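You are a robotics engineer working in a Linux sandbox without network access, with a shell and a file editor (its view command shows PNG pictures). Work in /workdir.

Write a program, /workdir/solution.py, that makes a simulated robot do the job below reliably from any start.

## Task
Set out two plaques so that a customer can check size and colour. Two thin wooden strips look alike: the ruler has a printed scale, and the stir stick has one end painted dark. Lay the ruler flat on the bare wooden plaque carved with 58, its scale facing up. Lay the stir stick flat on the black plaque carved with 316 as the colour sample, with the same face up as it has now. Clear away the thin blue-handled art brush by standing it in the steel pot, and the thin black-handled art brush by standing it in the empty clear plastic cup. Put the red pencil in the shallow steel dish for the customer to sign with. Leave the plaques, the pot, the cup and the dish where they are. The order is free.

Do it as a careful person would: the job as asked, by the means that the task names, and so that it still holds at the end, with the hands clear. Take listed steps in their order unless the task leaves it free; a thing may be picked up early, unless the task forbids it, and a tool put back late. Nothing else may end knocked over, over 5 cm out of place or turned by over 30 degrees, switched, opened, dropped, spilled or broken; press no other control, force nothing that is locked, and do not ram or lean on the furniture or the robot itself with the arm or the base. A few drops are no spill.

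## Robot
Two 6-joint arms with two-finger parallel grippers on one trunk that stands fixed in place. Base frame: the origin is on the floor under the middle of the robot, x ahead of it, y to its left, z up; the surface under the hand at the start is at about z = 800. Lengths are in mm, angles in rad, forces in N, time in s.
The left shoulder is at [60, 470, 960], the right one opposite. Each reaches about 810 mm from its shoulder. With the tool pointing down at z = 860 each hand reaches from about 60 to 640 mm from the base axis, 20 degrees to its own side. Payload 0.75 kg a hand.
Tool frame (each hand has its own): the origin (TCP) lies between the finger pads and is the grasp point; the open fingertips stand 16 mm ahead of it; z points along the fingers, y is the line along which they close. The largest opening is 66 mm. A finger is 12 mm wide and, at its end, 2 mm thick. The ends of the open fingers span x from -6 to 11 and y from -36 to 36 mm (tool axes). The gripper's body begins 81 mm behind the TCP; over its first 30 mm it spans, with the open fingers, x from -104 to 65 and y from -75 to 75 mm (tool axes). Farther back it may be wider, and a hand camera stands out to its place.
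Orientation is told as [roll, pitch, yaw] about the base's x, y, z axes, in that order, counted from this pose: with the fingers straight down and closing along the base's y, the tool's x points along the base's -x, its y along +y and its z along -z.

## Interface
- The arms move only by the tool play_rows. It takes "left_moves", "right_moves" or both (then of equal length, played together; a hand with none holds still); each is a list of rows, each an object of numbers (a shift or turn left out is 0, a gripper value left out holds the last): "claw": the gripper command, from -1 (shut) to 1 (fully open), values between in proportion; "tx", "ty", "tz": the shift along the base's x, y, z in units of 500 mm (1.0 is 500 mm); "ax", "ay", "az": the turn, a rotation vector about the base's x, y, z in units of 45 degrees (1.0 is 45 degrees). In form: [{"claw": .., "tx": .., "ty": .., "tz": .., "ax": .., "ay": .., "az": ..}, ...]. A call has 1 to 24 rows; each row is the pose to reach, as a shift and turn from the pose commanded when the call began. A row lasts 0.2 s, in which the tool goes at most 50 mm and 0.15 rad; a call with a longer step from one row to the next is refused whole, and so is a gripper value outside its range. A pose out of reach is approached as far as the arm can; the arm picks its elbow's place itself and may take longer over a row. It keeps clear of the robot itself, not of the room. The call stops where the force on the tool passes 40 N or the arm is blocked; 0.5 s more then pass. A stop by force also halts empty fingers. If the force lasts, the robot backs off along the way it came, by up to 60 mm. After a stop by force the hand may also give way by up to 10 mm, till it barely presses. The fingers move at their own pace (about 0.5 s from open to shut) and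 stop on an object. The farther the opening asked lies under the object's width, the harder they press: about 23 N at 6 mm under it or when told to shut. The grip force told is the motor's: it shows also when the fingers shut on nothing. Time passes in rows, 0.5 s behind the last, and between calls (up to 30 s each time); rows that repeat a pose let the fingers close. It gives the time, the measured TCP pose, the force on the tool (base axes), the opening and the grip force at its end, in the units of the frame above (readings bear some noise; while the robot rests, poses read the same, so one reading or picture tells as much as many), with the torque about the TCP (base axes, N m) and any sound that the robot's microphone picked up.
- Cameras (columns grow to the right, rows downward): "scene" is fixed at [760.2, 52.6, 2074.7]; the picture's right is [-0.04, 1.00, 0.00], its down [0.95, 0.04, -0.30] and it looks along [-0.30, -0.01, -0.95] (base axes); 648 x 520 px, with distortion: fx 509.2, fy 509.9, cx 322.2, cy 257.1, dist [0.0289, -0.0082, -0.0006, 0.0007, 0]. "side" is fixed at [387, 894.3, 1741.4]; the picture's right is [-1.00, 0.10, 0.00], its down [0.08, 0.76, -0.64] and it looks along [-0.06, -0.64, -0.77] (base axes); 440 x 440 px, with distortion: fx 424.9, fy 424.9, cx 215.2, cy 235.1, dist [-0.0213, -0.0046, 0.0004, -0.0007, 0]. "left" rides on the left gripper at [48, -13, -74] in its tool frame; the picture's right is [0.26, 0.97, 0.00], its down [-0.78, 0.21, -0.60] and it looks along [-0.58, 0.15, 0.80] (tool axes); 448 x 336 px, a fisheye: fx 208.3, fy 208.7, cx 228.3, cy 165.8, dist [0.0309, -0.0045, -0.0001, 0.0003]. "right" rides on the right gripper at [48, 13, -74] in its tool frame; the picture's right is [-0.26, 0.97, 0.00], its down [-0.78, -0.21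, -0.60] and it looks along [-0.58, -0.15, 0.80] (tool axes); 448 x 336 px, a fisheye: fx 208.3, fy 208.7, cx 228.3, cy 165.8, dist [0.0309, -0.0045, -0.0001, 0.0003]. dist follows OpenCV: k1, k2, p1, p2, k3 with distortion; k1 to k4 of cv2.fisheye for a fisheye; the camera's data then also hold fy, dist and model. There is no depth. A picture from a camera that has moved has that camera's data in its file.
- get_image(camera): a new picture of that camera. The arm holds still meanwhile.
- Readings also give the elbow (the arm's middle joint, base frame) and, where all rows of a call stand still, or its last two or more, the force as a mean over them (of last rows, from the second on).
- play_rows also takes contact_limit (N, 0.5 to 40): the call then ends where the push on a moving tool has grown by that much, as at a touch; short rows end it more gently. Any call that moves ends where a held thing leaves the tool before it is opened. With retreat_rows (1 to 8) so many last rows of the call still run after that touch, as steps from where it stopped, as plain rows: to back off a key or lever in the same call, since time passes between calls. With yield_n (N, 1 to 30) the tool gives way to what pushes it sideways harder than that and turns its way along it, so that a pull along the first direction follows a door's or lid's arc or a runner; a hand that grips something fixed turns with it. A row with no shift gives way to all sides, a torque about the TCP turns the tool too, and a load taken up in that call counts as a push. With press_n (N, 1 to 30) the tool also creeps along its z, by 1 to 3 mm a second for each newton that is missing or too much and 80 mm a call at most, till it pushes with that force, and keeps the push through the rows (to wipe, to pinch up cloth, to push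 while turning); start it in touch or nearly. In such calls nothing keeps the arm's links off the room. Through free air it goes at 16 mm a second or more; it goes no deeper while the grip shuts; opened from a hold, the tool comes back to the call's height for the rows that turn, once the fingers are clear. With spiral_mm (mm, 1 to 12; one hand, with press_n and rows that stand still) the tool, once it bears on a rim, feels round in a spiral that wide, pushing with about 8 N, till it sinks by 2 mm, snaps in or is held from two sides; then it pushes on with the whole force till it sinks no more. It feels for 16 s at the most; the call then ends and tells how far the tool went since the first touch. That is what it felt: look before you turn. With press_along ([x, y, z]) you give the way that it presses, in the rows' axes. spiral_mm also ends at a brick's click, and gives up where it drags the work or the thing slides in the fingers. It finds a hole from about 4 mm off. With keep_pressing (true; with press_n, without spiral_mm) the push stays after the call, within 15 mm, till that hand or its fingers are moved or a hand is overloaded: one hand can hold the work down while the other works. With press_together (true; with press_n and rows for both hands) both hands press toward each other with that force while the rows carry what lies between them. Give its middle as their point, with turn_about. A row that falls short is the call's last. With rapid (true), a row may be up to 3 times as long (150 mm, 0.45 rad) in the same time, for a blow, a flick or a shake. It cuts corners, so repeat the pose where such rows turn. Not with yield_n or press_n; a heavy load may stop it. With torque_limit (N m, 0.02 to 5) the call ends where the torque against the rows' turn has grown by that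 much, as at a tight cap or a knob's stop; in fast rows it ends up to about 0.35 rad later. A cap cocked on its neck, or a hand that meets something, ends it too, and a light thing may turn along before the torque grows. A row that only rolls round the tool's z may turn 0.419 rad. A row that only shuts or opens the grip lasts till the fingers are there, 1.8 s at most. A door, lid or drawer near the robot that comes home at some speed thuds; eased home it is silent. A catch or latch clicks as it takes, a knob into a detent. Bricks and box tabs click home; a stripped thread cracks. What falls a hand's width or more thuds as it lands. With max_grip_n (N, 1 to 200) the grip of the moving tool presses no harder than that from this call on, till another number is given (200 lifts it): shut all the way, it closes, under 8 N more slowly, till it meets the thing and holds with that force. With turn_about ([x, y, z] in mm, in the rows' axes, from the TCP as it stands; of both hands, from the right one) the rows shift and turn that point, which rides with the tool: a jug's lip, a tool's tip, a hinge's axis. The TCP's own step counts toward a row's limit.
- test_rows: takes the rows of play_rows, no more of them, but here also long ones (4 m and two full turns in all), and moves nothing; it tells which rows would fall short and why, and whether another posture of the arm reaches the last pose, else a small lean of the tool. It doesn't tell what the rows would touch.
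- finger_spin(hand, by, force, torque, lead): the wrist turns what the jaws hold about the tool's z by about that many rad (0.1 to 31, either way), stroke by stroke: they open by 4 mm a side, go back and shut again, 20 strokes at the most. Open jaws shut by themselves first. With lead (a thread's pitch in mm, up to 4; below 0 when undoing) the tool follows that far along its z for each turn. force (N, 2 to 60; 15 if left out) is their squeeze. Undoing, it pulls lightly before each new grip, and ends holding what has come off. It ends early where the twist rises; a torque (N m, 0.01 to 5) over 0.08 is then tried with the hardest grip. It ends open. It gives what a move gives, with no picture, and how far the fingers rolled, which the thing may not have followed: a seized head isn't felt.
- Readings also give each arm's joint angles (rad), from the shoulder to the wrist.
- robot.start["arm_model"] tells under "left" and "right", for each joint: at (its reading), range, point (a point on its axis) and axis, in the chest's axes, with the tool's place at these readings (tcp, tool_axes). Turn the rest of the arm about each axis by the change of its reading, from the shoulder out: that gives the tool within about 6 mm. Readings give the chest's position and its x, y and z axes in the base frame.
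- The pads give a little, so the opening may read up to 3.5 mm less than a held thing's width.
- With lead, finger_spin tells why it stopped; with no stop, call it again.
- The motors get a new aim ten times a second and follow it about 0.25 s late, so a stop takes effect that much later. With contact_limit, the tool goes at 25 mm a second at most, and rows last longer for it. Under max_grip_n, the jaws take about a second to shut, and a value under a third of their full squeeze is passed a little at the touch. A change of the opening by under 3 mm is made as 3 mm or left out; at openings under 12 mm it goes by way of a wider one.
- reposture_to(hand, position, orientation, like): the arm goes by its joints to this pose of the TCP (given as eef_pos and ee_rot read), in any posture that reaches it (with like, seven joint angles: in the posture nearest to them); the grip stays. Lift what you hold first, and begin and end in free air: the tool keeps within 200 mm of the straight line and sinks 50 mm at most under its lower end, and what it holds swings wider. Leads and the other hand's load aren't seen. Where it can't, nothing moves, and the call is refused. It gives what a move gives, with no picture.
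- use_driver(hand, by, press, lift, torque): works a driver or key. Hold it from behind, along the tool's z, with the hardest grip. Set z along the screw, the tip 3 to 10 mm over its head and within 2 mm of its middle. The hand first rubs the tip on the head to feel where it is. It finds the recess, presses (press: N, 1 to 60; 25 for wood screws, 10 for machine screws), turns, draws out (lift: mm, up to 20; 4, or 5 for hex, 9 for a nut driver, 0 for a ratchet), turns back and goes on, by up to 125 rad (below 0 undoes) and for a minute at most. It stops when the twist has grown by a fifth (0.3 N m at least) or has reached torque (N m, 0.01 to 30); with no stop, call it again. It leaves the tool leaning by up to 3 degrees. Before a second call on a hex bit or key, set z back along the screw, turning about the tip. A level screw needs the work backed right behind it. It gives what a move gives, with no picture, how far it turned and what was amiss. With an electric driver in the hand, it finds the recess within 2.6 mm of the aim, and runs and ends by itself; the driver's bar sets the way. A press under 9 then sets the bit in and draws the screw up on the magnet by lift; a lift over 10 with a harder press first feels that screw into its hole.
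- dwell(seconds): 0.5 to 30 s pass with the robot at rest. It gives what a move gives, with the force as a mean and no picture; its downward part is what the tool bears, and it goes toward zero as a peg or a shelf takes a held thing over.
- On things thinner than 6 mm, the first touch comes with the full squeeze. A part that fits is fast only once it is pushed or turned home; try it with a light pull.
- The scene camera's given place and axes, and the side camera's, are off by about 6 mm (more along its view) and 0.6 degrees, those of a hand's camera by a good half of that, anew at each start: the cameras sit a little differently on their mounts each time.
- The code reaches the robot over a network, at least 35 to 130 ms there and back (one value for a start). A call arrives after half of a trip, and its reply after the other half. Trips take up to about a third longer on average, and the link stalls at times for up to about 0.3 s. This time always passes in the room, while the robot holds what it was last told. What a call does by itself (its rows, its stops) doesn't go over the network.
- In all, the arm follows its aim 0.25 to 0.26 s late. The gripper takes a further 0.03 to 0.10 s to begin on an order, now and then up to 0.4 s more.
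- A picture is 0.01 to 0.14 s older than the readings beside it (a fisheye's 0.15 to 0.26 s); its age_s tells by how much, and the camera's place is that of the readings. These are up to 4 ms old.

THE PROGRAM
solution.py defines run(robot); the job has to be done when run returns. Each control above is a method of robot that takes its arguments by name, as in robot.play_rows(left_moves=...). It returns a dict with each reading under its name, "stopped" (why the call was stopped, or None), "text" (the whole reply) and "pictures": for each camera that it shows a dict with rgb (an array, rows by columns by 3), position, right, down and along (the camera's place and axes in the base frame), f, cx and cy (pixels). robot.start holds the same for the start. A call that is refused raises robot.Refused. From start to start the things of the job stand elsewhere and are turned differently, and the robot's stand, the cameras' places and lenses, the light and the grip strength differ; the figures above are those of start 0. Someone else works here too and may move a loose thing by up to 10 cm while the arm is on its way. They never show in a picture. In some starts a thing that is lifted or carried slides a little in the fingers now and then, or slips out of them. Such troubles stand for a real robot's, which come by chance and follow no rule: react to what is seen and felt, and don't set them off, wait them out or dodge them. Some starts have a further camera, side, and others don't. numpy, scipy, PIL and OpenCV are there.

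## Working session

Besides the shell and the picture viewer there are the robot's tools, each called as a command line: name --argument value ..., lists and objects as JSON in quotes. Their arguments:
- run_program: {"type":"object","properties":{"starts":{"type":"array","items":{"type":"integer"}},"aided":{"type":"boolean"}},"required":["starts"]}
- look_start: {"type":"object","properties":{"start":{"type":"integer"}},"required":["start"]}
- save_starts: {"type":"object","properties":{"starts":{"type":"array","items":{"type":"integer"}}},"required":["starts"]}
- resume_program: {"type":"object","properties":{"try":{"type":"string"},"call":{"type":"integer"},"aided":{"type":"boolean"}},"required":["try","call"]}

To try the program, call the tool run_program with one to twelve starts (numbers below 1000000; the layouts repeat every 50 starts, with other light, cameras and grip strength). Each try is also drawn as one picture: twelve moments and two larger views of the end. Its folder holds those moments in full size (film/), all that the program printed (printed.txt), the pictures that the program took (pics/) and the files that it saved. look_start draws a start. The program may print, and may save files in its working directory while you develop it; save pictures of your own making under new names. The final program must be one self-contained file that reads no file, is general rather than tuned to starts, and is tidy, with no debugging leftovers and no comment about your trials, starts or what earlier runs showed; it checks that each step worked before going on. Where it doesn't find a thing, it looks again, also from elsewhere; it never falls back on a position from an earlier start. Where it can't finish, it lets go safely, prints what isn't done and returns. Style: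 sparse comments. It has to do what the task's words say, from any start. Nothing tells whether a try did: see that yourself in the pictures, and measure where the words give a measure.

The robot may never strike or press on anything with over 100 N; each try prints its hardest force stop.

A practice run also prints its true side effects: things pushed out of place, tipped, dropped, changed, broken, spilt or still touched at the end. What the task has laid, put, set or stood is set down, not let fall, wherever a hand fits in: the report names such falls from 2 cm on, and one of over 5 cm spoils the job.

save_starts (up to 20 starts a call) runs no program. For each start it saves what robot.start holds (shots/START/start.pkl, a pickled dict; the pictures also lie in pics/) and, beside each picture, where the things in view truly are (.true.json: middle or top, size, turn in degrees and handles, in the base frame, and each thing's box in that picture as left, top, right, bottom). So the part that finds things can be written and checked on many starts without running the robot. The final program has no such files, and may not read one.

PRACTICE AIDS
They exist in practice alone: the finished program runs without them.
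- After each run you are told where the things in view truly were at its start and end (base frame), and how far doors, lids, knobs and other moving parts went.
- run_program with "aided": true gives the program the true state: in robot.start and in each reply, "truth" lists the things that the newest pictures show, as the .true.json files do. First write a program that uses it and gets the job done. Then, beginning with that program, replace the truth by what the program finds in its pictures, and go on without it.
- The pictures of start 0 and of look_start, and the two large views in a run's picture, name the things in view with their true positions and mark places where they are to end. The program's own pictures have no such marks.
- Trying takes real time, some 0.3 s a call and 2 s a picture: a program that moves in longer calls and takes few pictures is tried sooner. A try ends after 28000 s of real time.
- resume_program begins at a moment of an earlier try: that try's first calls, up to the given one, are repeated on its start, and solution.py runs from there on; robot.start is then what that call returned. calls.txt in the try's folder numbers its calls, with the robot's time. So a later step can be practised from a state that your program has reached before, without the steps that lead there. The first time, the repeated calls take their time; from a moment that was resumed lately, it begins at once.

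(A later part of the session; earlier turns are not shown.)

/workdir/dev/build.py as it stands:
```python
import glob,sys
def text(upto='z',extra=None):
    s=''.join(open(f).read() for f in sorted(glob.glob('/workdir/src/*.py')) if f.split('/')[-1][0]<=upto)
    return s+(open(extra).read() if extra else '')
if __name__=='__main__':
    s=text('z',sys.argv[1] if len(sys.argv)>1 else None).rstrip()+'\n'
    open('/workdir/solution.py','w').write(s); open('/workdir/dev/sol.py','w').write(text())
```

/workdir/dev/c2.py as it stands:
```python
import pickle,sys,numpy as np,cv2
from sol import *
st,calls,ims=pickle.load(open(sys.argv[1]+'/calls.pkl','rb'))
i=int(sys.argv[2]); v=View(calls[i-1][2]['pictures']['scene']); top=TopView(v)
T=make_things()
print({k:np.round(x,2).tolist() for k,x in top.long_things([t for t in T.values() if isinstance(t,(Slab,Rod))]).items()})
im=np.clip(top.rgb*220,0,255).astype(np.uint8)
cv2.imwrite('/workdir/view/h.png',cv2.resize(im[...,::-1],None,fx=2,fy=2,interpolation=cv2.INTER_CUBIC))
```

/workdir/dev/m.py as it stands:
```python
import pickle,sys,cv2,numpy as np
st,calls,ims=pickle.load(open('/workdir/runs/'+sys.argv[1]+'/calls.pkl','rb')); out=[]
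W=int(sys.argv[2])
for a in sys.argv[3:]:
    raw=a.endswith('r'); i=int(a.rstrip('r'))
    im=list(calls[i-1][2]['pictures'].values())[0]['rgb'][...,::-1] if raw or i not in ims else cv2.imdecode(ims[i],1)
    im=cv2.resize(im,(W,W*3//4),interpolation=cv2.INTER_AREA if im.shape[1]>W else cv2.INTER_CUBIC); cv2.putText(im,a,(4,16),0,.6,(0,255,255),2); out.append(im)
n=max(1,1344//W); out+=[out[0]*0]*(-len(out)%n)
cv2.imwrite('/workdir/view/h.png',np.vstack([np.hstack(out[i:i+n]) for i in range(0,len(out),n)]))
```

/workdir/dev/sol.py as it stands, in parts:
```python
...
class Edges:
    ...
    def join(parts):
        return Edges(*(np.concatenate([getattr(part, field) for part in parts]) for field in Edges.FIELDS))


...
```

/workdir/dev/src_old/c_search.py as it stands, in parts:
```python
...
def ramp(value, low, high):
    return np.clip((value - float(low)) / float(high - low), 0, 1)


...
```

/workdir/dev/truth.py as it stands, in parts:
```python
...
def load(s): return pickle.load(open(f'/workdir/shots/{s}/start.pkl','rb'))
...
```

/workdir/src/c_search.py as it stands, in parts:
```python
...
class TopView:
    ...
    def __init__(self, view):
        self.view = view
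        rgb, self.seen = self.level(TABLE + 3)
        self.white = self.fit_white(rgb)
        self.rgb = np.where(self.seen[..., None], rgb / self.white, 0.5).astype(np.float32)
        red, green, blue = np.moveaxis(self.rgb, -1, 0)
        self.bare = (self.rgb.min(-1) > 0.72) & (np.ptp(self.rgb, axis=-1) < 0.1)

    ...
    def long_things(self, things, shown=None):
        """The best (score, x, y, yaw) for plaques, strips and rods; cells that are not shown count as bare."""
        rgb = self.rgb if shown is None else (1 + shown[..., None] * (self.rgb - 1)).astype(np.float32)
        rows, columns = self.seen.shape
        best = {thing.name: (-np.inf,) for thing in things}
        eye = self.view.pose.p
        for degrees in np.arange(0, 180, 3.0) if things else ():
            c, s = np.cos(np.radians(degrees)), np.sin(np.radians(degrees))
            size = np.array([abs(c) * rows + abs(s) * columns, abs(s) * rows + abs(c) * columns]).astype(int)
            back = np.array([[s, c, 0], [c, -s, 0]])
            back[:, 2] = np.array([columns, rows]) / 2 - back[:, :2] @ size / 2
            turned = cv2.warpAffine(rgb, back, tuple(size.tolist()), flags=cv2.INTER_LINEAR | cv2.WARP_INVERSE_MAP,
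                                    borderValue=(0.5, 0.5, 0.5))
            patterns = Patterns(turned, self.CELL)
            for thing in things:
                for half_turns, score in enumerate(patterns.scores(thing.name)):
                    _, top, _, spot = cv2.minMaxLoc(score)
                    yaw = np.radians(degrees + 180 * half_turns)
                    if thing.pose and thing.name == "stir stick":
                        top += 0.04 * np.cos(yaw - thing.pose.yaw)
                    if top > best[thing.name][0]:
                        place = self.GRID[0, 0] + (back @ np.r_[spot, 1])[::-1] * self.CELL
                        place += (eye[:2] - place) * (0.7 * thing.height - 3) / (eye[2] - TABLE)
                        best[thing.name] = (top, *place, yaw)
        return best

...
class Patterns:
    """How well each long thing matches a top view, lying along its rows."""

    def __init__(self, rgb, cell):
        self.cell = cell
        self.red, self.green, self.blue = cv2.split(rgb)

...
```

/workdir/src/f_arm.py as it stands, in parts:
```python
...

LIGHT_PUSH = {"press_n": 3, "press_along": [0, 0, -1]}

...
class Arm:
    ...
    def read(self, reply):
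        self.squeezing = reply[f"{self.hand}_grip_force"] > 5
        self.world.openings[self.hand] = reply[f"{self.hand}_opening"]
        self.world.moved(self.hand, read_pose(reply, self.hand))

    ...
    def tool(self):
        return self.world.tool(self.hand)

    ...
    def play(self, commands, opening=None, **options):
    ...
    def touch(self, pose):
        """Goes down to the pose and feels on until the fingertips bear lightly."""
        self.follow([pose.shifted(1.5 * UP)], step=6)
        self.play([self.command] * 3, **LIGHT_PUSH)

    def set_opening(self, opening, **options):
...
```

```bash
cd /workdir; python - <<'E'
p='src/f_arm.py'; s=open(p).read()
s=s.replace("""        self.play([self.command] * 3, **LIGHT_PUSH)
""","""        for _ in range(4):
            before = self.tool.p[2]
            self.play([self.command] * 4, **LIGHT_PUSH)
            if before - self.tool.p[2] < 1:
                break
""")
s=s.replace('"press_n": 3','"press_n": 4')
open(p,'w').write(s)
p='src/c_search.py'; s=open(p).read()
s=s.replace("""        rgb = self.rgb if shown is None else (1 + shown[..., None] * (self.rgb - 1)).astype(np.float32)
""","""        rgb = self.rgb if shown is None else 1 + shown[..., None] * (self.rgb - 1)
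        layers = np.dstack([rgb, 0.4 * ramp(self.GRID[..., 0], 690, 770)]).astype(np.float32)
""")
s=s.replace("""            turned = cv2.warpAffine(rgb, back, tuple(size.tolist()), flags=cv2.INTER_LINEAR | cv2.WARP_INVERSE_MAP,
                                    borderValue=(0.5, 0.5, 0.5))
            patterns = Patterns(turned, self.CELL)
""","""            *colours, out_of_reach = cv2.split(cv2.warpAffine(
                layers, back, tuple(size.tolist()), flags=cv2.INTER_LINEAR | cv2.WARP_INVERSE_MAP, borderValue=(0.5,) * 4))
            patterns = Patterns(colours, self.CELL)
""")
s=s.replace("cv2.minMaxLoc(score)","cv2.minMaxLoc(score - out_of_reach)")
s=s.replace("""    def __init__(self, rgb, cell):
        self.cell = cell
        self.red, self.green, self.blue = cv2.split(rgb)""","""    def __init__(self, colours, cell):
        self.cell = cell
        self.red, self.green, self.blue = colours""")
open(p,'w').write(s)
E
cd dev; python build.py trace.py; python c2.py ../runs/009_start16 3; cat > ok.py <<'E'
import sys,glob,re
# one line of setbacks and notable events per run
for d in sys.argv[1:]:
    L=open(d+'/log.txt').read().split('\n')
    ev=[l for l in L if re.search('SETBACK|DRAG|Traceback|LOST|>table.* cost',l) and 'DELIVER' not in l]
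    F=max([abs(float(m.group(1))) for l in L for m in [re.search(r'(?:F|press \[[^\]]*\]) \[[^,]*,[^,]*, ([^\]]*)\]',l)] if m])
    print(d.split('/')[-1],'Fz',F,'|',' | '.join(e[:70] for e in ev))
E
```

```text
{'ruler': [1.0, 374.87, -387.87, 1.57], 'stir stick': [0.99, 391.07, 116.49, 1.68], 'bare plaque': [0.93, 510.95, -398.86, 1.62], 'black plaque': [0.97, 505.41, 105.25, 1.57], 'blue brush': [0.89, 220.84, 252.21, 1.57], 'black brush': [0.89, 298.86, -459.99, 1.83], 'pencil': [0.99, 262.62, 29.96, 3.87]}
```

run_program --starts '[19,20,21,22,23,24,25,26,27,28]' --aided true

```text
start 19: the program ran to its end; ended at 261 s after 167 calls; force stops 0; side effects: none; picture: runs/011_start19/film.png
truly, at the start (base frame, mm): ruler middle [462.0, -414.0, 801.0], turned -100.0 degrees; bare plaque middle [610.0, -350.0, 809.0], turned -90.0 degrees; stir stick middle [484.0, 102.0, 802.0], turned -94.0 degrees; black plaque middle [610.0, 110.0, 809.0], turned -90.0 degrees; art brush middle [353.0, 304.0, 805.0], turned -98.0 degrees; brush pot middle [500.0, -110.0, 852.0], turned -90.0 degrees; art brush middle [324.0, -446.0, 805.0], turned 80.0 degrees; mixing cup middle [347.0, -161.0, 843.0], turned 92.0 degrees; pencil middle [388.0, -26.0, 804.0], turned 52.0 degrees; steel parts dish middle [501.0, 477.0, 820.0], turned 63.0 degrees
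truly, at the end (base frame, mm): ruler middle [611.0, -353.0, 821.0], turned -90.0 degrees; bare plaque middle [610.0, -350.0, 809.0], turned -90.0 degrees; stir stick middle [602.0, 130.0, 821.0], turned -90.0 degrees; black plaque middle [610.0, 111.0, 809.0], turned -90.0 degrees; art brush middle [526.0, -109.0, 899.0], turned 0.0 degrees; brush pot middle [500.0, -110.0, 852.0], turned -90.0 degrees; art brush middle [307.0, -154.0, 890.0], turned 169.0 degrees; mixing cup middle [347.0, -161.0, 843.0], turned 92.0 degrees; pencil middle [491.0, 517.0, 834.0], turned 104.0 degrees; steel parts dish middle [501.0, 477.0, 820.0], turned 63.0 degrees
truly, parts that move: right table drawer slides from 0 (shut) to 320 (open) mm: 0 at the start, 0 to 0 on the way, 0 at the end; middle table drawer slides from 0 (shut) to 320 (open) mm: 0 at the start, 0 to 0 on the way, 0 at the end
Trying again: the blue brush has shifted in the fingers.

start 20: the program ran to its end; ended at 314 s after 198 calls; force stops 0; side effects: none; picture: runs/011_start20/film.png
truly, at the start (base frame, mm): ruler middle [420.0, -370.0, 801.0], turned -90.0 degrees; bare plaque middle [562.0, -450.0, 809.0], turned -88.0 degrees; stir stick middle [452.0, 141.0, 802.0], turned -90.0 degrees; black plaque middle [560.0, 111.0, 809.0], turned -90.0 degrees; art brush middle [314.0, 241.0, 805.0], turned 94.0 degrees; brush pot middle [473.0, -166.0, 852.0], turned 83.0 degrees; art brush middle [300.0, -395.0, 805.0], turned 86.0 degrees; mixing cup middle [296.0, -185.0, 843.0], turned -108.0 degrees; pencil middle [386.0, -68.0, 804.0], turned -180.0 degrees; steel parts dish middle [482.0, 460.0, 820.0], turned -175.0 degrees
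truly, at the end (base frame, mm): ruler middle [561.0, -451.0, 821.0], turned -89.0 degrees; bare plaque middle [562.0, -450.0, 809.0], turned -88.0 degrees; stir stick middle [552.0, 114.0, 821.0], turned -90.0 degrees; black plaque middle [560.0, 111.0, 809.0], turned -90.0 degrees; art brush middle [495.0, -180.0, 899.0], turned -29.0 degrees; brush pot middle [473.0, -166.0, 852.0], turned 83.0 degrees; art brush middle [255.0, -184.0, 890.0], turned 180.0 degrees; mixing cup middle [297.0, -185.0, 843.0], turned -107.0 degrees; pencil middle [449.0, 477.0, 834.0], turned 150.0 degrees; steel parts dish middle [482.0, 460.0, 820.0], turned -175.0 degrees
Trying again: the ruler is not where it was.
Trying again: the pencil is not where it was.

start 21: the program ran to its end; ended at 216 s after 145 calls; force stops 0; side effects: none; picture: runs/011_start21/film.png
truly, at the start (base frame, mm): ruler middle [411.0, -338.0, 801.0], turned -82.0 degrees; bare plaque middle [610.0, -460.0, 809.0], turned 88.0 degrees; stir stick middle [446.0, 112.0, 802.0], turned 90.0 degrees; black plaque middle [560.0, 111.0, 809.0], turned -90.0 degrees; art brush middle [306.0, 273.0, 805.0], turned 136.0 degrees; brush pot middle [403.0, -96.0, 852.0], turned 90.0 degrees; art brush middle [298.0, -519.0, 805.0], turned 118.0 degrees; mixing cup middle [294.0, -216.0, 843.0], turned 66.0 degrees; pencil middle [301.0, -17.0, 804.0], turned 76.0 degrees; steel parts dish middle [353.0, 476.0, 820.0], turned 86.0 degrees
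truly, at the end (base frame, mm): ruler middle [610.0, -453.0, 821.0], turned -92.0 degrees; bare plaque middle [610.0, -460.0, 809.0], turned 88.0 degrees; stir stick middle [548.0, 109.0, 821.0], turned 90.0 degrees; black plaque middle [560.0, 111.0, 809.0], turned -90.0 degrees; art brush middle [403.0, -123.0, 899.0], turned -87.0 degrees; brush pot middle [403.0, -96.0, 852.0], turned 90.0 degrees; art brush middle [254.0, -209.0, 890.0], turned 169.0 degrees; mixing cup middle [295.0, -216.0, 843.0], turned 66.0 degrees; pencil middle [321.0, 493.0, 833.0], turned 149.0 degrees; steel parts dish middle [353.0, 476.0, 820.0], turned 86.0 degrees
Trying again: the blue brush is not where it was.

start 22: the program ran to its end; ended at 231 s after 149 calls; force stops 0; side effects: none; picture: runs/011_start22/film.png
truly, at the start (base frame, mm): ruler middle [413.0, -424.0, 801.0], turned 89.0 degrees; bare plaque middle [538.0, -381.0, 809.0], turned 97.0 degrees; stir stick middle [450.0, 123.0, 802.0], turned 89.0 degrees; black plaque middle [560.0, 111.0, 809.0], turned -90.0 degrees; art brush middle [262.0, 146.0, 805.0], turned 83.0 degrees; brush pot middle [424.0, -97.0, 852.0], turned 1.0 degrees; art brush middle [299.0, -504.0, 805.0], turned 132.0 degrees; mixing cup middle [309.0, -242.0, 843.0], turned 115.0 degrees; pencil middle [293.0, -79.0, 804.0], turned -139.0 degrees; steel parts dish middle [408.0, 463.0, 820.0], turned -177.0 degrees
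truly, at the end (base frame, mm): ruler middle [537.0, -380.0, 821.0], turned 97.0 degrees; bare plaque middle [538.0, -381.0, 809.0], turned 97.0 degrees; stir stick middle [552.0, 127.0, 821.0], turned 90.0 degrees; black plaque middle [560.0, 111.0, 809.0], turned -90.0 degrees; art brush middle [448.0, -107.0, 899.0], turned -25.0 degrees; brush pot middle [424.0, -97.0, 852.0], turned 1.0 degrees; art brush middle [269.0, -232.0, 890.0], turned 167.0 degrees; mixing cup middle [309.0, -242.0, 843.0], turned 115.0 degrees; pencil middle [398.0, 500.0, 833.0], turned -74.0 degrees; steel parts dish middle [408.0, 463.0, 820.0], turned -177.0 degrees
Trying again: the ruler is not where it was.

start 23: the program ran to its end; ended at 199 s after 131 calls; force stops 0; side effects: none; picture: runs/011_start23/film.png
truly, at the start (base frame, mm): ruler middle [420.0, -370.0, 801.0], turned -90.0 degrees; bare plaque middle [590.0, -377.0, 809.0], turned 93.0 degrees; stir stick middle [420.0, 140.0, 802.0], turned -90.0 degrees; black plaque middle [560.0, 110.0, 809.0], turned -90.0 degrees; art brush middle [273.0, 265.0, 805.0], turned -71.0 degrees; brush pot middle [410.0, -112.0, 852.0], turned 117.0 degrees; art brush middle [317.0, -422.0, 805.0], turned -52.0 degrees; mixing cup middle [275.0, -147.0, 843.0], turned 178.0 degrees; pencil middle [311.0, 19.0, 804.0], turned -1.0 degrees; steel parts dish middle [459.0, 461.0, 820.0], turned 1.0 degrees
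truly, at the end (base frame, mm): ruler middle [590.0, -375.0, 821.0], turned -87.0 degrees; bare plaque middle [590.0, -377.0, 809.0], turned 93.0 degrees; stir stick middle [549.0, 111.0, 821.0], turned -90.0 degrees; black plaque middle [560.0, 110.0, 809.0], turned -90.0 degrees; art brush middle [411.0, -139.0, 899.0], turned -88.0 degrees; brush pot middle [410.0, -112.0, 852.0], turned 117.0 degrees; art brush middle [281.0, -187.0, 890.0], turned -79.0 degrees; mixing cup middle [275.0, -146.0, 843.0], turned 178.0 degrees; pencil middle [440.0, 428.0, 833.0], turned 60.0 degrees; steel parts dish middle [459.0, 461.0, 820.0], turned 1.0 degrees

start 24: the program ran to its end; ended at 318 s after 198 calls; force stops 1, the hardest at 40 N; side effects: none; picture: runs/011_start24/film.png
truly, at the start (base frame, mm): ruler middle [472.0, -553.0, 801.0], turned 83.0 degrees; bare plaque middle [665.0, -428.0, 809.0], turned 81.0 degrees; stir stick middle [492.0, 59.0, 802.0], turned -82.0 degrees; black plaque middle [610.0, 60.0, 809.0], turned -90.0 degrees; art brush middle [344.0, 198.0, 805.0], turned 80.0 degrees; brush pot middle [494.0, -212.0, 852.0], turned 154.0 degrees; art brush middle [315.0, -454.0, 805.0], turned 93.0 degrees; mixing cup middle [357.0, -276.0, 843.0], turned -5.0 degrees; pencil middle [371.0, -106.0, 804.0], turned 95.0 degrees; steel parts dish middle [484.0, 435.0, 820.0], turned 93.0 degrees
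truly, at the end (base frame, mm): ruler middle [655.0, -436.0, 821.0], turned 82.0 degrees; bare plaque middle [665.0, -428.0, 809.0], turned 81.0 degrees; stir stick middle [600.0, 86.0, 821.0], turned -90.0 degrees; black plaque middle [610.0, 60.0, 809.0], turned -90.0 degrees; art brush middle [518.0, -224.0, 899.0], turned -31.0 degrees; brush pot middle [494.0, -212.0, 852.0], turned 154.0 degrees; art brush middle [318.0, -266.0, 891.0], turned 166.0 degrees; mixing cup middle [358.0, -276.0, 843.0], turned -5.0 degrees; pencil middle [509.0, 410.0, 833.0], turned 136.0 degrees; steel parts dish middle [484.0, 435.0, 820.0], turned 93.0 degrees
truly, parts that move: right table drawer slides from 0 (shut) to 320 (open) mm: 0 at the start, 0 to 0 on the way, 0 at the end
Trying again: the right arm was stopped: stopped in row 1 (right hand): the force on the tool passed its limit at 40 N (the readings are from after the stop); the commanded pose is now the measured one.
Trying again: the pencil has shifted in the fingers.
Trying again: the pencil has shifted in the fingers.

start 25: the program ran to its end; ended at 274 s after 179 calls; force stops 0; side effects: none; picture: runs/011_start25/film.png
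truly, at the start (base frame, mm): ruler middle [493.0, -442.0, 801.0], turned 84.0 degrees; bare plaque middle [610.0, -350.0, 809.0], turned -90.0 degrees; stir stick middle [470.0, 140.0, 802.0], turned -90.0 degrees; black plaque middle [610.0, 110.0, 809.0], turned -90.0 degrees; art brush middle [392.0, 130.0, 805.0], turned -71.0 degrees; brush pot middle [500.0, -110.0, 852.0], turned -90.0 degrees; art brush middle [316.0, -421.0, 805.0], turned 87.0 degrees; mixing cup middle [363.0, -206.0, 843.0], turned 144.0 degrees; pencil middle [351.0, -104.0, 804.0], turned 177.0 degrees; steel parts dish middle [535.0, 416.0, 820.0], turned -73.0 degrees
truly, at the end (base frame, mm): ruler middle [610.0, -351.0, 821.0], turned 90.0 degrees; bare plaque middle [610.0, -350.0, 809.0], turned -90.0 degrees; stir stick middle [601.0, 131.0, 821.0], turned -90.0 degrees; black plaque middle [610.0, 110.0, 809.0], turned -90.0 degrees; art brush middle [526.0, -110.0, 899.0], turned 0.0 degrees; brush pot middle [500.0, -110.0, 852.0], turned -90.0 degrees; art brush middle [323.0, -196.0, 890.0], turned 167.0 degrees; mixing cup middle [363.0, -206.0, 843.0], turned 144.0 degrees; pencil middle [507.0, 446.0, 834.0], turned 135.0 degrees; steel parts dish middle [535.0, 416.0, 820.0], turned -73.0 degrees
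truly, parts that move: right table drawer slides from 0 (shut) to 320 (open) mm: 0 at the start, 0 to 0 on the way, 0 at the end; middle table drawer slides from 0 (shut) to 320 (open) mm: 0 at the start, 0 to 0 on the way, 0 at the end

start 26: the program ran to its end; ended at 200 s after 137 calls; force stops 0; side effects: none; picture: runs/011_start26/film.png
truly, at the start (base frame, mm): ruler middle [500.0, -371.0, 801.0], turned -91.0 degrees; bare plaque middle [675.0, -394.0, 809.0], turned 100.0 degrees; stir stick middle [485.0, 129.0, 802.0], turned -103.0 degrees; black plaque middle [610.0, 111.0, 809.0], turned -90.0 degrees; art brush middle [363.0, 228.0, 805.0], turned 67.0 degrees; brush pot middle [483.0, -101.0, 852.0], turned -7.0 degrees; art brush middle [327.0, -409.0, 805.0], turned 109.0 degrees; mixing cup middle [387.0, -212.0, 843.0], turned 8.0 degrees; pencil middle [303.0, -133.0, 804.0], turned -85.0 degrees; steel parts dish middle [527.0, 445.0, 820.0], turned -33.0 degrees
truly, at the end (base frame, mm): ruler middle [666.0, -400.0, 821.0], turned -80.0 degrees; bare plaque middle [675.0, -394.0, 809.0], turned 100.0 degrees; stir stick middle [602.0, 135.0, 821.0], turned -90.0 degrees; black plaque middle [610.0, 111.0, 809.0], turned -90.0 degrees; art brush middle [487.0, -127.0, 899.0], turned -74.0 degrees; brush pot middle [483.0, -101.0, 852.0], turned -7.0 degrees; art brush middle [348.0, -200.0, 890.0], turned 163.0 degrees; mixing cup middle [388.0, -212.0, 843.0], turned 8.0 degrees; pencil middle [495.0, 466.0, 833.0], turned -30.0 degrees; steel parts dish middle [527.0, 445.0, 820.0], turned -33.0 degrees
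truly, parts that move: right table drawer slides from 0 (shut) to 320 (open) mm: 0 at the start, 0 to 0 on the way, 0 at the end; middle table drawer slides from 0 (shut) to 320 (open) mm: 0 at the start, 0 to 0 on the way, 0 at the end

start 27: the program ran to its end; ended at 180 s after 128 calls; force stops 0; side effects: none; picture: runs/011_start27/film.png
truly, at the start (base frame, mm): ruler middle [420.0, -320.0, 801.0], turned -90.0 degrees; bare plaque middle [560.0, -300.0, 809.0], turned -90.0 degrees; stir stick middle [420.0, 190.0, 802.0], turned -90.0 degrees; black plaque middle [560.0, 160.0, 809.0], turned -90.0 degrees; art brush middle [308.0, 299.0, 805.0], turned 63.0 degrees; brush pot middle [433.0, -34.0, 852.0], turned 0.0 degrees; art brush middle [380.0, -430.0, 805.0], turned -96.0 degrees; mixing cup middle [302.0, -114.0, 843.0], turned -46.0 degrees; pencil middle [365.0, 79.0, 804.0], turned -87.0 degrees; steel parts dish middle [422.0, 554.0, 820.0], turned -147.0 degrees
truly, at the end (base frame, mm): ruler middle [559.0, -302.0, 821.0], turned -90.0 degrees; bare plaque middle [560.0, -300.0, 809.0], turned -90.0 degrees; stir stick middle [551.0, 163.0, 821.0], turned -90.0 degrees; black plaque middle [560.0, 160.0, 809.0], turned -90.0 degrees; art brush middle [458.0, -43.0, 899.0], turned -15.0 degrees; brush pot middle [433.0, -34.0, 852.0], turned 0.0 degrees; art brush middle [322.0, -149.0, 891.0], turned -62.0 degrees; mixing cup middle [302.0, -113.0, 843.0], turned -46.0 degrees; pencil middle [390.0, 571.0, 833.0], turned -30.0 degrees; steel parts dish middle [422.0, 554.0, 820.0], turned -147.0 degrees

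start 28: the program ran to its end; ended at 200 s after 125 calls; force stops 0; side effects: none; picture: runs/011_start28/film.png
truly, at the start (base frame, mm): ruler middle [484.0, -335.0, 801.0], turned -101.0 degrees; bare plaque middle [714.0, -341.0, 809.0], turned -87.0 degrees; stir stick middle [476.0, 201.0, 802.0], turned -92.0 degrees; black plaque middle [610.0, 160.0, 809.0], turned -90.0 degrees; art brush middle [351.0, 264.0, 805.0], turned 127.0 degrees; brush pot middle [455.0, -64.0, 852.0], turned -91.0 degrees; art brush middle [320.0, -421.0, 805.0], turned 88.0 degrees; mixing cup middle [381.0, -171.0, 843.0], turned 176.0 degrees; pencil middle [382.0, 79.0, 804.0], turned -64.0 degrees; steel parts dish middle [520.0, 559.0, 820.0], turned 49.0 degrees
truly, at the end (base frame, mm): ruler middle [693.0, -341.0, 821.0], turned -87.0 degrees; bare plaque middle [714.0, -341.0, 809.0], turned -87.0 degrees; stir stick middle [601.0, 167.0, 821.0], turned -90.0 degrees; black plaque middle [610.0, 160.0, 809.0], turned -90.0 degrees; art brush middle [455.0, -91.0, 899.0], turned -91.0 degrees; brush pot middle [455.0, -64.0, 852.0], turned -91.0 degrees; art brush middle [353.0, -142.0, 891.0], turned 134.0 degrees; mixing cup middle [381.0, -171.0, 843.0], turned 176.0 degrees; pencil middle [484.0, 561.0, 833.0], turned 0.0 degrees; steel parts dish middle [520.0, 559.0, 820.0], turned 49.0 degrees
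truly, parts that move: right table drawer slides from 0 (shut) to 320 (open) mm: 0 at the start, 0 to 0 on the way, 0 at the end
```

```bash
cd /workdir/dev; python ok.py ../runs/011_*; echo; sed -n '1,/SETBACK/p' ../runs/011_start24/log.txt | tail -n 12 | cut -c1-220; grep -B5 "has shifted" ../runs/011_start24/log.txt ../runs/011_start19/log.txt -h | cut -c1-260; ls ../shots | head -50 | tr '\n' ' '
```

```text
011_start19 Fz 16.3 | [82] PICK blue brush>table left cost 12 spot -12 pitch 0 flip 0 goal [ | [121] SETBACK the blue brush has shifted in the fingers
011_start20 Fz 17.5 | [11] SETBACK the ruler is not where it was | [67] PICK pencil>table right cost 11 spot 12 pitch 0 flip 1 goal [0. 0 | [72] SETBACK the pencil is not where it was | [76] PICK pencil>table right cost 11 spot -12 pitch 0 flip 0 goal [0.  | [120] PICK blue brush>table left cost 12 spot -12 pitch 0 flip 0 goal 
011_start21 Fz 18.1 | [88] SETBACK the blue brush is not where it was
011_start22 Fz 18.9 | [10] SETBACK the ruler is not where it was
011_start23 Fz 16.4 | 
011_start24 Fz 20.0 | [14] SETBACK the right arm was stopped: stopped in row 1 (right hand): | [86] SETBACK the pencil has shifted in the fingers | [91] SETBACK the pencil has shifted in the fingers | [128] PICK blue brush>table left cost 12 spot -12 pitch 0 flip 0 goal 
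011_start25 Fz 15.9 | [59] PICK pencil>table right cost 17 spot 38 pitch 0 flip 1 goal [0. 0 | [105] PICK blue brush>table left cost 12 spot -12 pitch 0 flip 0 goal 
011_start26 Fz 15.1 | 
011_start27 Fz 15.5 | 
011_start28 Fz 15.7 | 

[6] look right all:170/173 ruler:66/66 e:3/3 barepla:19/19 blackbr:44/47 e:3/6 nearedg:21/21 sideedg:19/19  dr [ 1.4 -1.6  2.5][-2.6 -0.8 -0.7]
[7]  move r  [ 471. -556.  916.] err [ 1.6  3.2 -2.2] [ 0.1  0.2 -0.2] F [2.8, 0.4, 6.8] o 49.9 t 17.6
[8] look right all:171/171 ruler:76/76 e:3/3 barepla:13/13 blackbr:50/50 e:3/3 nearedg:18/18 sideedg:14/14  dr [-0.7  0.  -0.5][-0.2 -0.1 -0.1]
[9]  move r  [ 471. -556.  851.] err [-1.5  0.3  1.4] [0.1 0.1 0. ] F [4.0, -0.5, 6.2] o 49.9 t 19.9
[10]  move r  [ 471. -556.  827.] err [ 0.  -1.3 -0.5] [ 0.2 -0.1 -0.2] F [4.6, 1.4, 5.3] o 49.9 t 21.2
[11] look right all:115/116 ruler:69/69 barepla:9/9 blackbr:19/20 nearedg:6/6 sideedg:12/12  dr [-0.9  0.3 -0.9][-0.  -0.2  0. ]
[12]  move r  [ 471. -556.  818.] err [-1.4  1.3 -0.6] [-0.2  0.2  0.1] F [-2.6, -0.5, 5.1] o 49.9 t 22.7
[13]  press [470.1, -554.4, 816.5] [-5.6, 0.7, 13.1] 50.5 24.1
[13]  touched [-1.1  1.2  0.7]
[14] TEXT stopped in row 1 (right hand): the force on the tool passed its limit at 40 N (the readings are from after the stop); the commanded pose is now the measured one
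[14]  press [469.4, -554.2, 816.4] [-3.6, 1.5, 0.1] 32.9 24.9
[14] SETBACK the right arm was stopped: stopped in row 1 (right hand): the force on the tool passed its limit at 40 N (the readings are from after the stop); the commanded pose is now the measured one
[82]  move l  [366. -81. 853.] err [ -1.3  -0.5 -13.7] [ 0.1  0.3 -0.3] F [-1.8, 1.7, -7.8] o 5.3 t 129.4
[83] look left all:28/30 blackpl:8/8 pencil:13/15 e:2/3 nearedg:7/7  dl [ 0.2  0.  -0.2][-0. -0. -0.] grip [-1.9  0.2  0.1][-1.1 -0.1  0.3] est-true [-3.1  1.8  0.8] tilt -0/24 yaw 95/94.0
[83] DELIVER pencil>dish left cost 0 spot 23 pitch -21 flip 1 goal [-37.3  21.5  36.6]
[85]  move l  [425. 467. 917.] err [2.  3.  3.7] [ 0.1 -0.9 -0.3] F [15.1, -0.1, -2.4] o 5.3 t 136.4
[86] look left all:52/58 bluebru:20/21 e:6/6 pencil:12/15 e:0/3 dish:20/22  dl [-1.1  1.4 -1.5][ 0.2  0.  -0.1] grip [-2.   0.2  0.2][-0.1  0.   0.4] est-true [-5.1  2.9  3.4] tilt 18/30 yaw 149/149.0
[86] SETBACK the pencil has shifted in the fingers
--
[89] look scene all:394/413 barepla:52/58 blackpl:56/56 bluebru:40/40 e:9/9 blackbr:41/41 e:9/9 pot:20/24 cup:39/45 dish:38/41 nearedg:74/74 sideedg:33/33 
[89] SURVEY ruler* [-14. -10.] stir st* [  3. -17.] bare pl [-1. -1.] black p [-3.  9.] blue br [-4.  2.] black b [-1.  0.] pencil [-7. -1.] pot [-0.  1.] cup [-2.  0.] dish [-5.  2.] shares 0.99 1.00
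[89] DELIVER pencil>dish left cost 0 spot 23 pitch -21 flip 1 goal [-43.1   0.   36.6]
[90]  move l  [417. 436. 917.] err [ 0.9  1.8 -1.7] [-0.   0.5 -0.8] F [-3.3, -1.5, 5.2] o 5.3 t 149.3
[91] look left all:30/37 pencil:11/15 e:0/3 dish:19/22  dl [-0.3 -0.1 -1.2][ 0. -0. -0.] grip [-1.7  0.2  0.4][0.4 0.1 0.4] est-true [-5.   0.7  2.6] tilt 19/31 yaw 179/179.0
[91] SETBACK the pencil has shifted in the fingers
--
[117]  move r  [352.  -2. 853.] err [-0.6 -0.7 -7.6] [-0.6  0.3 -0.1] F [2.2, 2.9, -8.7] o 6.8 t 175.6
[118] look right all:37/37 blackpl:14/14 bluebru:16/16 e:3/3 nearedg:7/7  dr [-0.1  0.  -0.4][ 0.1 -0.   0.1] grip [ 0.1 -0.1 -0.3][ 0.4  0.6 -0.3] est-true [ 6.4 -3.4 -1.1] tilt 1/1 yaw -90/-90.0
[118] DELIVER blue brush>pot right cost 1 spot 45 pitch -11 flip 1 goal [ 29.9   0.  108.6]
[120]  move r  [ 560. -114. 1079.] err [-0.5  5.5  4. ] [-0.7 -0.2 -0.4] F [16.0, 19.5, 5.6] o 6.8 t 185.2
[121] look right all:31/43 barepla:24/24 blackpl:3/3 bluebru:4/16 e:0/3  dr [-0.6 -0.2 -0.4][ 0.   0.2 -0.1] grip [ 0.2 -0.1 -0.2][ 0.2  0.5 -0.4] est-true [ 7.9 -1.1  4.8] tilt 62/61 yaw 1/1.0
[121] SETBACK the blue brush has shifted in the fingers
0 1 10 11 12 13 14 15 16 17 18 19 2 20 21 22 23 24 25 26 27 28 29 3 30 31 32 33 34 35 36 37 38 39 4 5 6 7 8 9 
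```

```bash
cd /workdir/dev; sed -n '/^\[6[0-9]\] PICK/,/^\[12[0-9]\] PICK/p' ../runs/011_start24/log.txt | grep -v -E "scene|SURVEY" | cut -c1-230 | head -60; python m.py 011_start24 672 83 86 83r 86r; cp ../view/h.png ../view/h1.png; python m.py 011_start19 672 121 121r
```

```text
[69] PICK pencil>dish left cost 3 spot 25 pitch -20 flip 1 goal [-37.3  21.5  36.6]
[70]  move l  [366. -77. 918.] err [ 0.9  0.2 -9.5] [ 1.4  0.5 -0.8] F [-15.6, 24.2, -3.6] o 25.7 t 114.7
[71] look left all:90/92 barepla:2/2 blackpl:20/20 pencil:40/40 e:3/3 cup:7/9 nearedg:10/10 sideedg:11/11  dl [ 2.5 -0.6  2.1][ 0.1 -0.1  0.2]
[72]  move l  [365. -78. 853.] err [ 0.   6.  -9.7] [0.7 0.3 0.1] F [9.1, -13.0, 1.4] o 25.7 t 116.6
[73]  move l  [365. -78. 853.] err [-3.6 -0.4  0.5] [0.2 0.3 0.1] F [-1.6, 4.5, -0.7] o 25.7 t 117.6
[74]  move l  [365. -78. 829.] err [ 3.  -1.6 11.1] [-0.9 -0.9 -0.4] F [2.8, -5.9, 4.4] o 25.7 t 118.8
[75]  move l  [365. -78. 829.] err [1.5 1.4 0.1] [-0.1 -0.1  0.4] F [1.6, -1.4, 4.6] o 25.7 t 119.8
[76]  move l  [365. -78. 829.] err [ 0.2  0.9 -0.8] [-0.1  0.   0.1] F [-1.1, 4.6, 2.5] o 25.7 t 120.9
[77] look left all:59/59 blackpl:6/6 pencil:47/47 e:6/6 nearedg:6/6  dl [-0.7 -0.3 -0. ][ 0.1 -0.  -0. ]
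[78]  move l  [365. -77. 820.] err [-0.6  0.4 -0.8] [0.5 0.2 0.1] F [-13.2, 21.6, 3.4] o 25.7 t 122.3
[79]  press [366.4, -80.2, 814.3] [-8.4, 14.5, 9.8] 25.4 123.7
[80]  press [366.6, -80.6, 814.4] [-6.0, 11.1, 8.5] 26.0 125.1
[80]  touched [ 1.1 -1.7 -0.4]
[81]  press [367.0, -82.7, 814.3] [-1.5, 3.4, 7.2] 5.3 127.1
[81]  jaws 0 -> 5.3 32.6 [366.3 -81.1 817.8] 
[82]  move l  [366. -81. 853.] err [ -1.3  -0.5 -13.7] [ 0.1  0.3 -0.3] F [-1.8, 1.7, -7.8] o 5.3 t 129.4
[83] look left all:28/30 blackpl:8/8 pencil:13/15 e:2/3 nearedg:7/7  dl [ 0.2  0.  -0.2][-0. -0. -0.] grip [-1.9  0.2  0.1][-1.1 -0.1  0.3] est-true [-3.1  1.8  0.8] tilt -0/24 yaw 95/94.0
[83] DELIVER pencil>dish left cost 0 spot 23 pitch -21 flip 1 goal [-37.3  21.5  36.6]
[85]  move l  [425. 467. 917.] err [2.  3.  3.7] [ 0.1 -0.9 -0.3] F [15.1, -0.1, -2.4] o 5.3 t 136.4
[86] look left all:52/58 bluebru:20/21 e:6/6 pencil:12/15 e:0/3 dish:20/22  dl [-1.1  1.4 -1.5][ 0.2  0.  -0.1] grip [-2.   0.2  0.2][-0.1  0.   0.4] est-true [-5.1  2.9  3.4] tilt 18/30 yaw 149/149.0
[86] SETBACK the pencil has shifted in the fingers
[87]  move l  [426. 472. 979.] err [-2.4  1.7 -0.2] [ 0.3 -0.   0.3] F [-0.8, -0.3, -8.8] o 5.3 t 139.3
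[88]  move l  [ 105.  225. 1100.] err [-1.7 -0.2  2.5] [-1.5 -0.1  1. ] F [3.3, -4.2, -2.7] o 5.3 t 144.2
[89] DELIVER pencil>dish left cost 0 spot 23 pitch -21 flip 1 goal [-43.1   0.   36.6]
[90]  move l  [417. 436. 917.] err [ 0.9  1.8 -1.7] [-0.   0.5 -0.8] F [-3.3, -1.5, 5.2] o 5.3 t 149.3
[91] look left all:30/37 pencil:11/15 e:0/3 dish:19/22  dl [-0.3 -0.1 -1.2][ 0. -0. -0.] grip [-1.7  0.2  0.4][0.4 0.1 0.4] est-true [-5.   0.7  2.6] tilt 19/31 yaw 179/179.0
[91] SETBACK the pencil has shifted in the fingers
[92]  move l  [418. 438. 974.] err [-2.6  0.4 -2.2] [0.1 0.  0.3] F [-0.8, -1.0, -8.7] o 5.3 t 152.4
[93]  move l  [ 105.  225. 1100.] err [-3.4  2.3  4.8] [-0.7  0.1  0.4] F [0.7, -0.2, -6.2] o 5.3 t 157.1
[94] DELIVER pencil>table left cost 1 spot 23 pitch -21 flip 1 goal [0. 0. 2.]
[95]  move l  [410. 245. 855.] err [-0.8 -1.8 -8.6] [ 1.2  1.5 -2.1] F [1.4, -1.7, 5.4] o 5.3 t 162.2
[96] look left all:33/37 blackpl:4/4 bluebru:13/13 e:3/3 pencil:11/15 e:1/3 nearedg:5/5  dl [-0.7  0.2 -0.6][0.1 0.5 0. ] grip [-3.1  0.2  0.7][0.4 0.1 0.4] est-true [-4.7  0.6  2.5] tilt 1/23 yaw 88/88.0
[97]  move l  [410. 246. 833.] err [0.4 0.  1.2] [-0.1 -0.3 -0.3] F [1.8, -1.6, 5.4] o 5.3 t 163.6
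[98]  move l  [410. 246. 819.] err [ 2.1 -0.1  1. ] [ 0.  -0.1  0.4] F [2.0, -0.1, 6.1] o 5.3 t 164.6
[99]  move l  [410. 246. 819.] err [ 0.4  0.4 -1.1] [-0.1  0.2  0.6] F [6.0, -1.7, 5.5] o 5.3 t 165.6
[100]  jaws 27.0 -> 27.3 0.0 [409.6 246.9 817.7] 
[101]  move l  [409. 265. 864.] err [-2.2  0.5 -2.4] [ 0.1  0.4 -0.5] F [-1.7, -0.1, -10.0] o 27.3 t 169.1
[102]  move l  [ 105.  225. 1100.] err [-3.   0.7  0.9] [-2.6  0.3  0.5] F [1.3, -0.3, -7.8] o 66.0 t 172.4
[103] FOUND {'pencil': [0.99, 410.65, 221.89, 1.62]}
[103] SEAT pencil 800.0 [0. 0. 0.]
[103] PICK pencil>dish left cost 1 spot 12 pitch 10 flip 1 goal [ 30.5 -30.5  36.6]
[104]  move l  [410. 228. 916.] err [-0.6  5.3 -6.8] [ 1.6  1.1 -0.4] F [-12.0, 9.0, 0.8] o 26.0 t 176.7
[105] look left all:87/89 blackpl:3/3 bluebru:28/28 e:6/6 pencil:46/48 e:6/6 nearedg:10/10  dl [ 1.  -0.6  0.2][ 0. -0. -0.]
[106]  move l  [410. 227. 851.] err [ 4.7 -2.9  1.3] [ 0.  -0.1  0.3] F [3.1, -1.3, 5.8] o 26.0 t 178.5
[107]  move l  [410. 227. 851.] err [-1.4  0.5 -2.4] [ 0.   0.1 -0. ] F [13.2, -10.5, -3.8] o 26.0 t 179.5
[108]  move l  [410. 227. 827.] err [ 0.4 -1.9  2.3] [-0.5 -0.2  0.1] F [1.3, -0.3, 5.0] o 26.0 t 180.7
[109]  move l  [410. 227. 827.] err [ 0.4 -0.5 -0.6] [ 0.1 -0.1 -0.1] F [-0.3, 1.2, 3.9] o 26.0 t 181.8
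[110] look left all:47/53 bluebru:9/9 e:3/3 pencil:37/43 e:3/3 nearedg:1/1  dl [-0.  -0.3  0.4][ 0.   0.1 -0. ]
[111]  move l  [410. 226. 818.] err [-0.7  0.5  0.4] [ 0.4  0.4 -0.4] F [-0.7, -0.1, 5.9] o 26.0 t 183.3
[112]  press [414.6, 224.9, 815.7] [1.1, -0.5, 15.6] 25.1 184.7
[113]  press [414.5, 224.9, 815.8] [-2.0, 1.1, 7.4] 25.4 186.1
[113]  touched [ 0.1  0.1 -0.3]
[114]  press [414.5, 224.8, 815.8] [5.3, -4.3, 9.6] 5.3 187.5
[114]  jaws 0 -> 5.3 32.7 [410.5 226.3 816. ] 
[115]  move l  [410. 226. 851.] err [-0.8 -0.2 -4.8] [-0.2  0.2 -0.1] F [-0.3, 0.3, -8.6] o 5.3 t 189.5
[116] look left all:31/31 blackpl:1/1 bluebru:11/11 e:3/3 pencil:14/14 nearedg:5/5  dl [-0.1 -0.  -0.5][-0.  0. -0.] grip [-0.2  0.   0.2][-0.7 -0.3 -0. ] est-true [-4.3 -0.4 -0.8] tilt -0/22 yaw 91/91.0
[116] DELIVER pencil>dish left cost 0 spot 13 pitch 11 flip 1 goal [ 30.5 -30.5  36.6]
[117]  move l  [501. 414. 906.] err [-0.3  0.6  0.9] [-0.3 -0.1 -0.3] F [17.7, -3.3, -1.2] o 5.3 t 193.7
[118] look left all:45/45 pencil:14/14 dish:31/31  dl [ 0.4  0.3 -0.4][ 0.  -0.1 -0. ] grip [-0.3  0.   0.3][-0.9 -0.3 -0. ] est-true [-4.   1.2  1.6] tilt -19/27 yaw 135/134.0
[120]  move l  [501. 414. 872.] err [0.4 1.8 1.8] [ 0.1 -0.1  0.2] F [2.0, -0.5, 6.1] o 5.3 t 195.7
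```

View /workdir/view/h1.png

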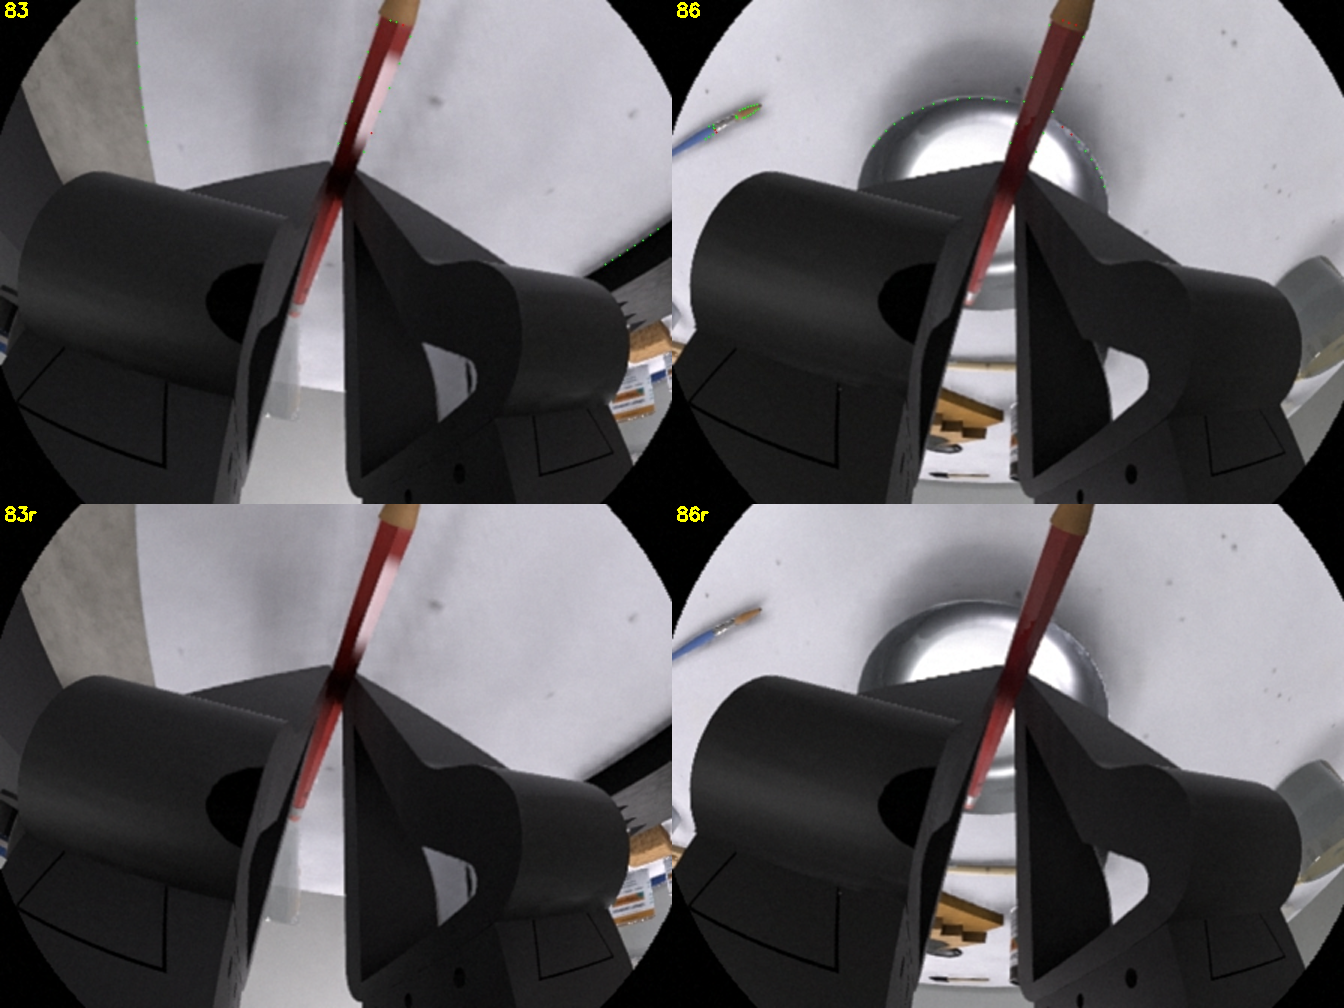

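View /workdir/view/h.png

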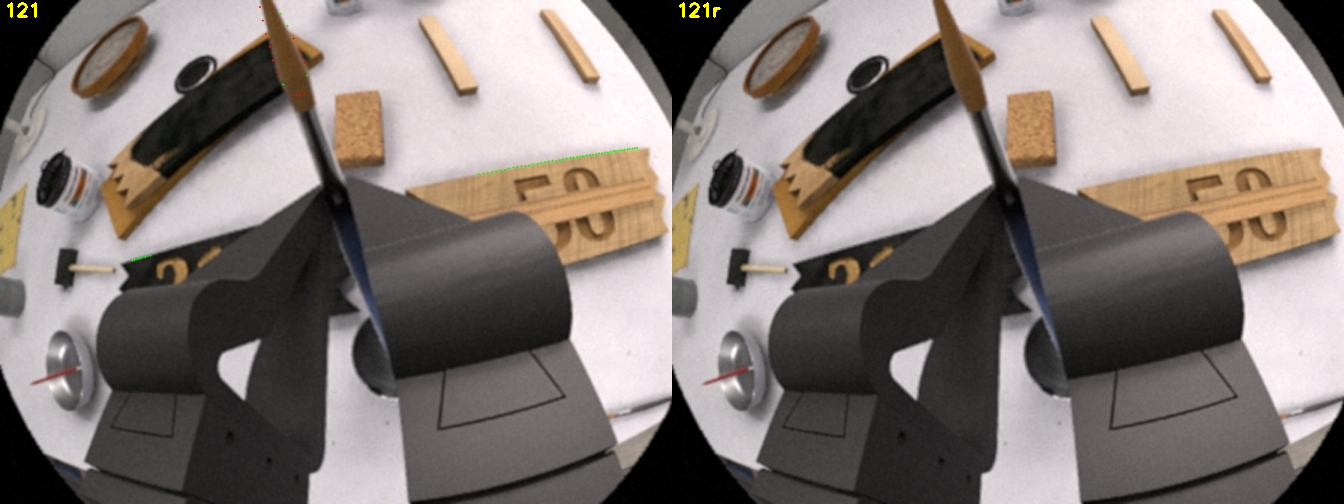

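```bash
cd /workdir/dev; cat snap.py replay.py gr.py; python - <<'E'
import json,glob,numpy as np
R={}
for f in glob.glob('/workdir/shots/*/pics/*scene*.true.json'):
    for x in json.load(open(f)):
        R.setdefault(x['name'],[]).append(x['centre'][:2] if 'centre' in x else x.get('middle',[0,0])[:2])
for k,v in R.items(): v=np.array(v); print(k,len(v),v.min(0),v.max(0))
E
```

```text
"""Replays runs with their own solution.py and stores, for each look, the fitted true view and the things' poses."""
import pickle,sys,os,importlib.util,numpy as np
for run in sys.argv[1:]:
    d='/workdir/runs/'+run
    spec=importlib.util.spec_from_file_location('solution',d+'/solution.py'); S=importlib.util.module_from_spec(spec); sys.modules['solution']=S; spec.loader.exec_module(S)
    st,calls,_=pickle.load(open(d+'/calls.pkl','rb')); out=[]
    class R:
        start=st; i=0
        class Refused(Exception): pass
        def __getattr__(s,n):
            def f(**k):
                m,kk,r=calls[R.i]
                if m!=n: raise KeyError('diverged')
                R.i+=1; return r
            return f
    old=S.World.look
    def look(w,cam,v):
        r=old(w,cam,v); tv=w.true_view(cam,v); P=lambda p:(p.p.copy(),p.R.copy())
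        out.append(dict(call=R.i,cam=cam,view=P(tv.pose),tool={h:P(w.tool(h)) for h in S.SIDE},opening=dict(w.openings),held={h:t and t.name for h,t in w.held.items()},things={t.name:(P(t.pose),t.settled) for t in w.known()},match={k:(m.found,m.expected) for k,m in r.items()}))
        return r
    S.World.look=look
    os.chdir('/workdir/runs/replay'); S.run(R()); pickle.dump(out,open(d+'/snap.pkl','wb')); print(run,len(out),R.i,len(calls))
"""Runs the present program against recorded replies for as long as they fit (open loop)."""
import pickle,sys,os,subprocess
subprocess.run([sys.executable,'build.py','trace.py'])
import importlib.util
spec=importlib.util.spec_from_file_location('solution','/workdir/solution.py'); S=importlib.util.module_from_spec(spec); sys.modules['solution']=S; spec.loader.exec_module(S)
st,calls,_=pickle.load(open('/workdir/runs/'+sys.argv[1]+'/calls.pkl','rb'))
class R:
    start=st; i=0
    class Refused(Exception): pass
    def __getattr__(s,n):
        def f(**k):
            m,kk,r=calls[R.i]
            if m!=n or (n=='get_image' and kk!=k): raise KeyError(f'diverged at {R.i+1}: {n} vs {m}')
            R.i+=1; return r
        return f
os.makedirs('/workdir/runs/replay',exist_ok=True); os.chdir('/workdir/runs/replay'); S.run(R())
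import re,sys,numpy as np
for run in sys.argv[1:]:
    o=[];prev=None
    for l in open(run+'/log.txt'):
        if 'PICK' in l: prev=None; name=l.split('PICK ')[1].split('>')[0]
        m=re.search(r'grip \[(.*?)\]\[(.*?)\] est-true \[(.*?)\] tilt (\S+) yaw (\S+)',l)
        if m:
            g,a,e=(np.array(m[i].split(),float) for i in (1,2,3))
            y=np.array(m[5].split('/'),float); dy=(y[0]-y[1]+90)%180-90
            if abs(g).max()>3 or abs(a).max()>4 or (prev is not None and abs(e-prev).max()>3.5) or abs(dy)>2.5: o.append(f"{l.split()[0]} {name} g{g} a{a} de{None if prev is None else (e-prev).round(1)} tilt {m[4]} dy {dy:.0f}")
            prev=e
    print(run.split('/')[-1],*o,sep='\n   ')Traceback (most recent call last):
  File "<stdin>", line 5, in <module>
TypeError: string indices must be integers, not 'str'
```

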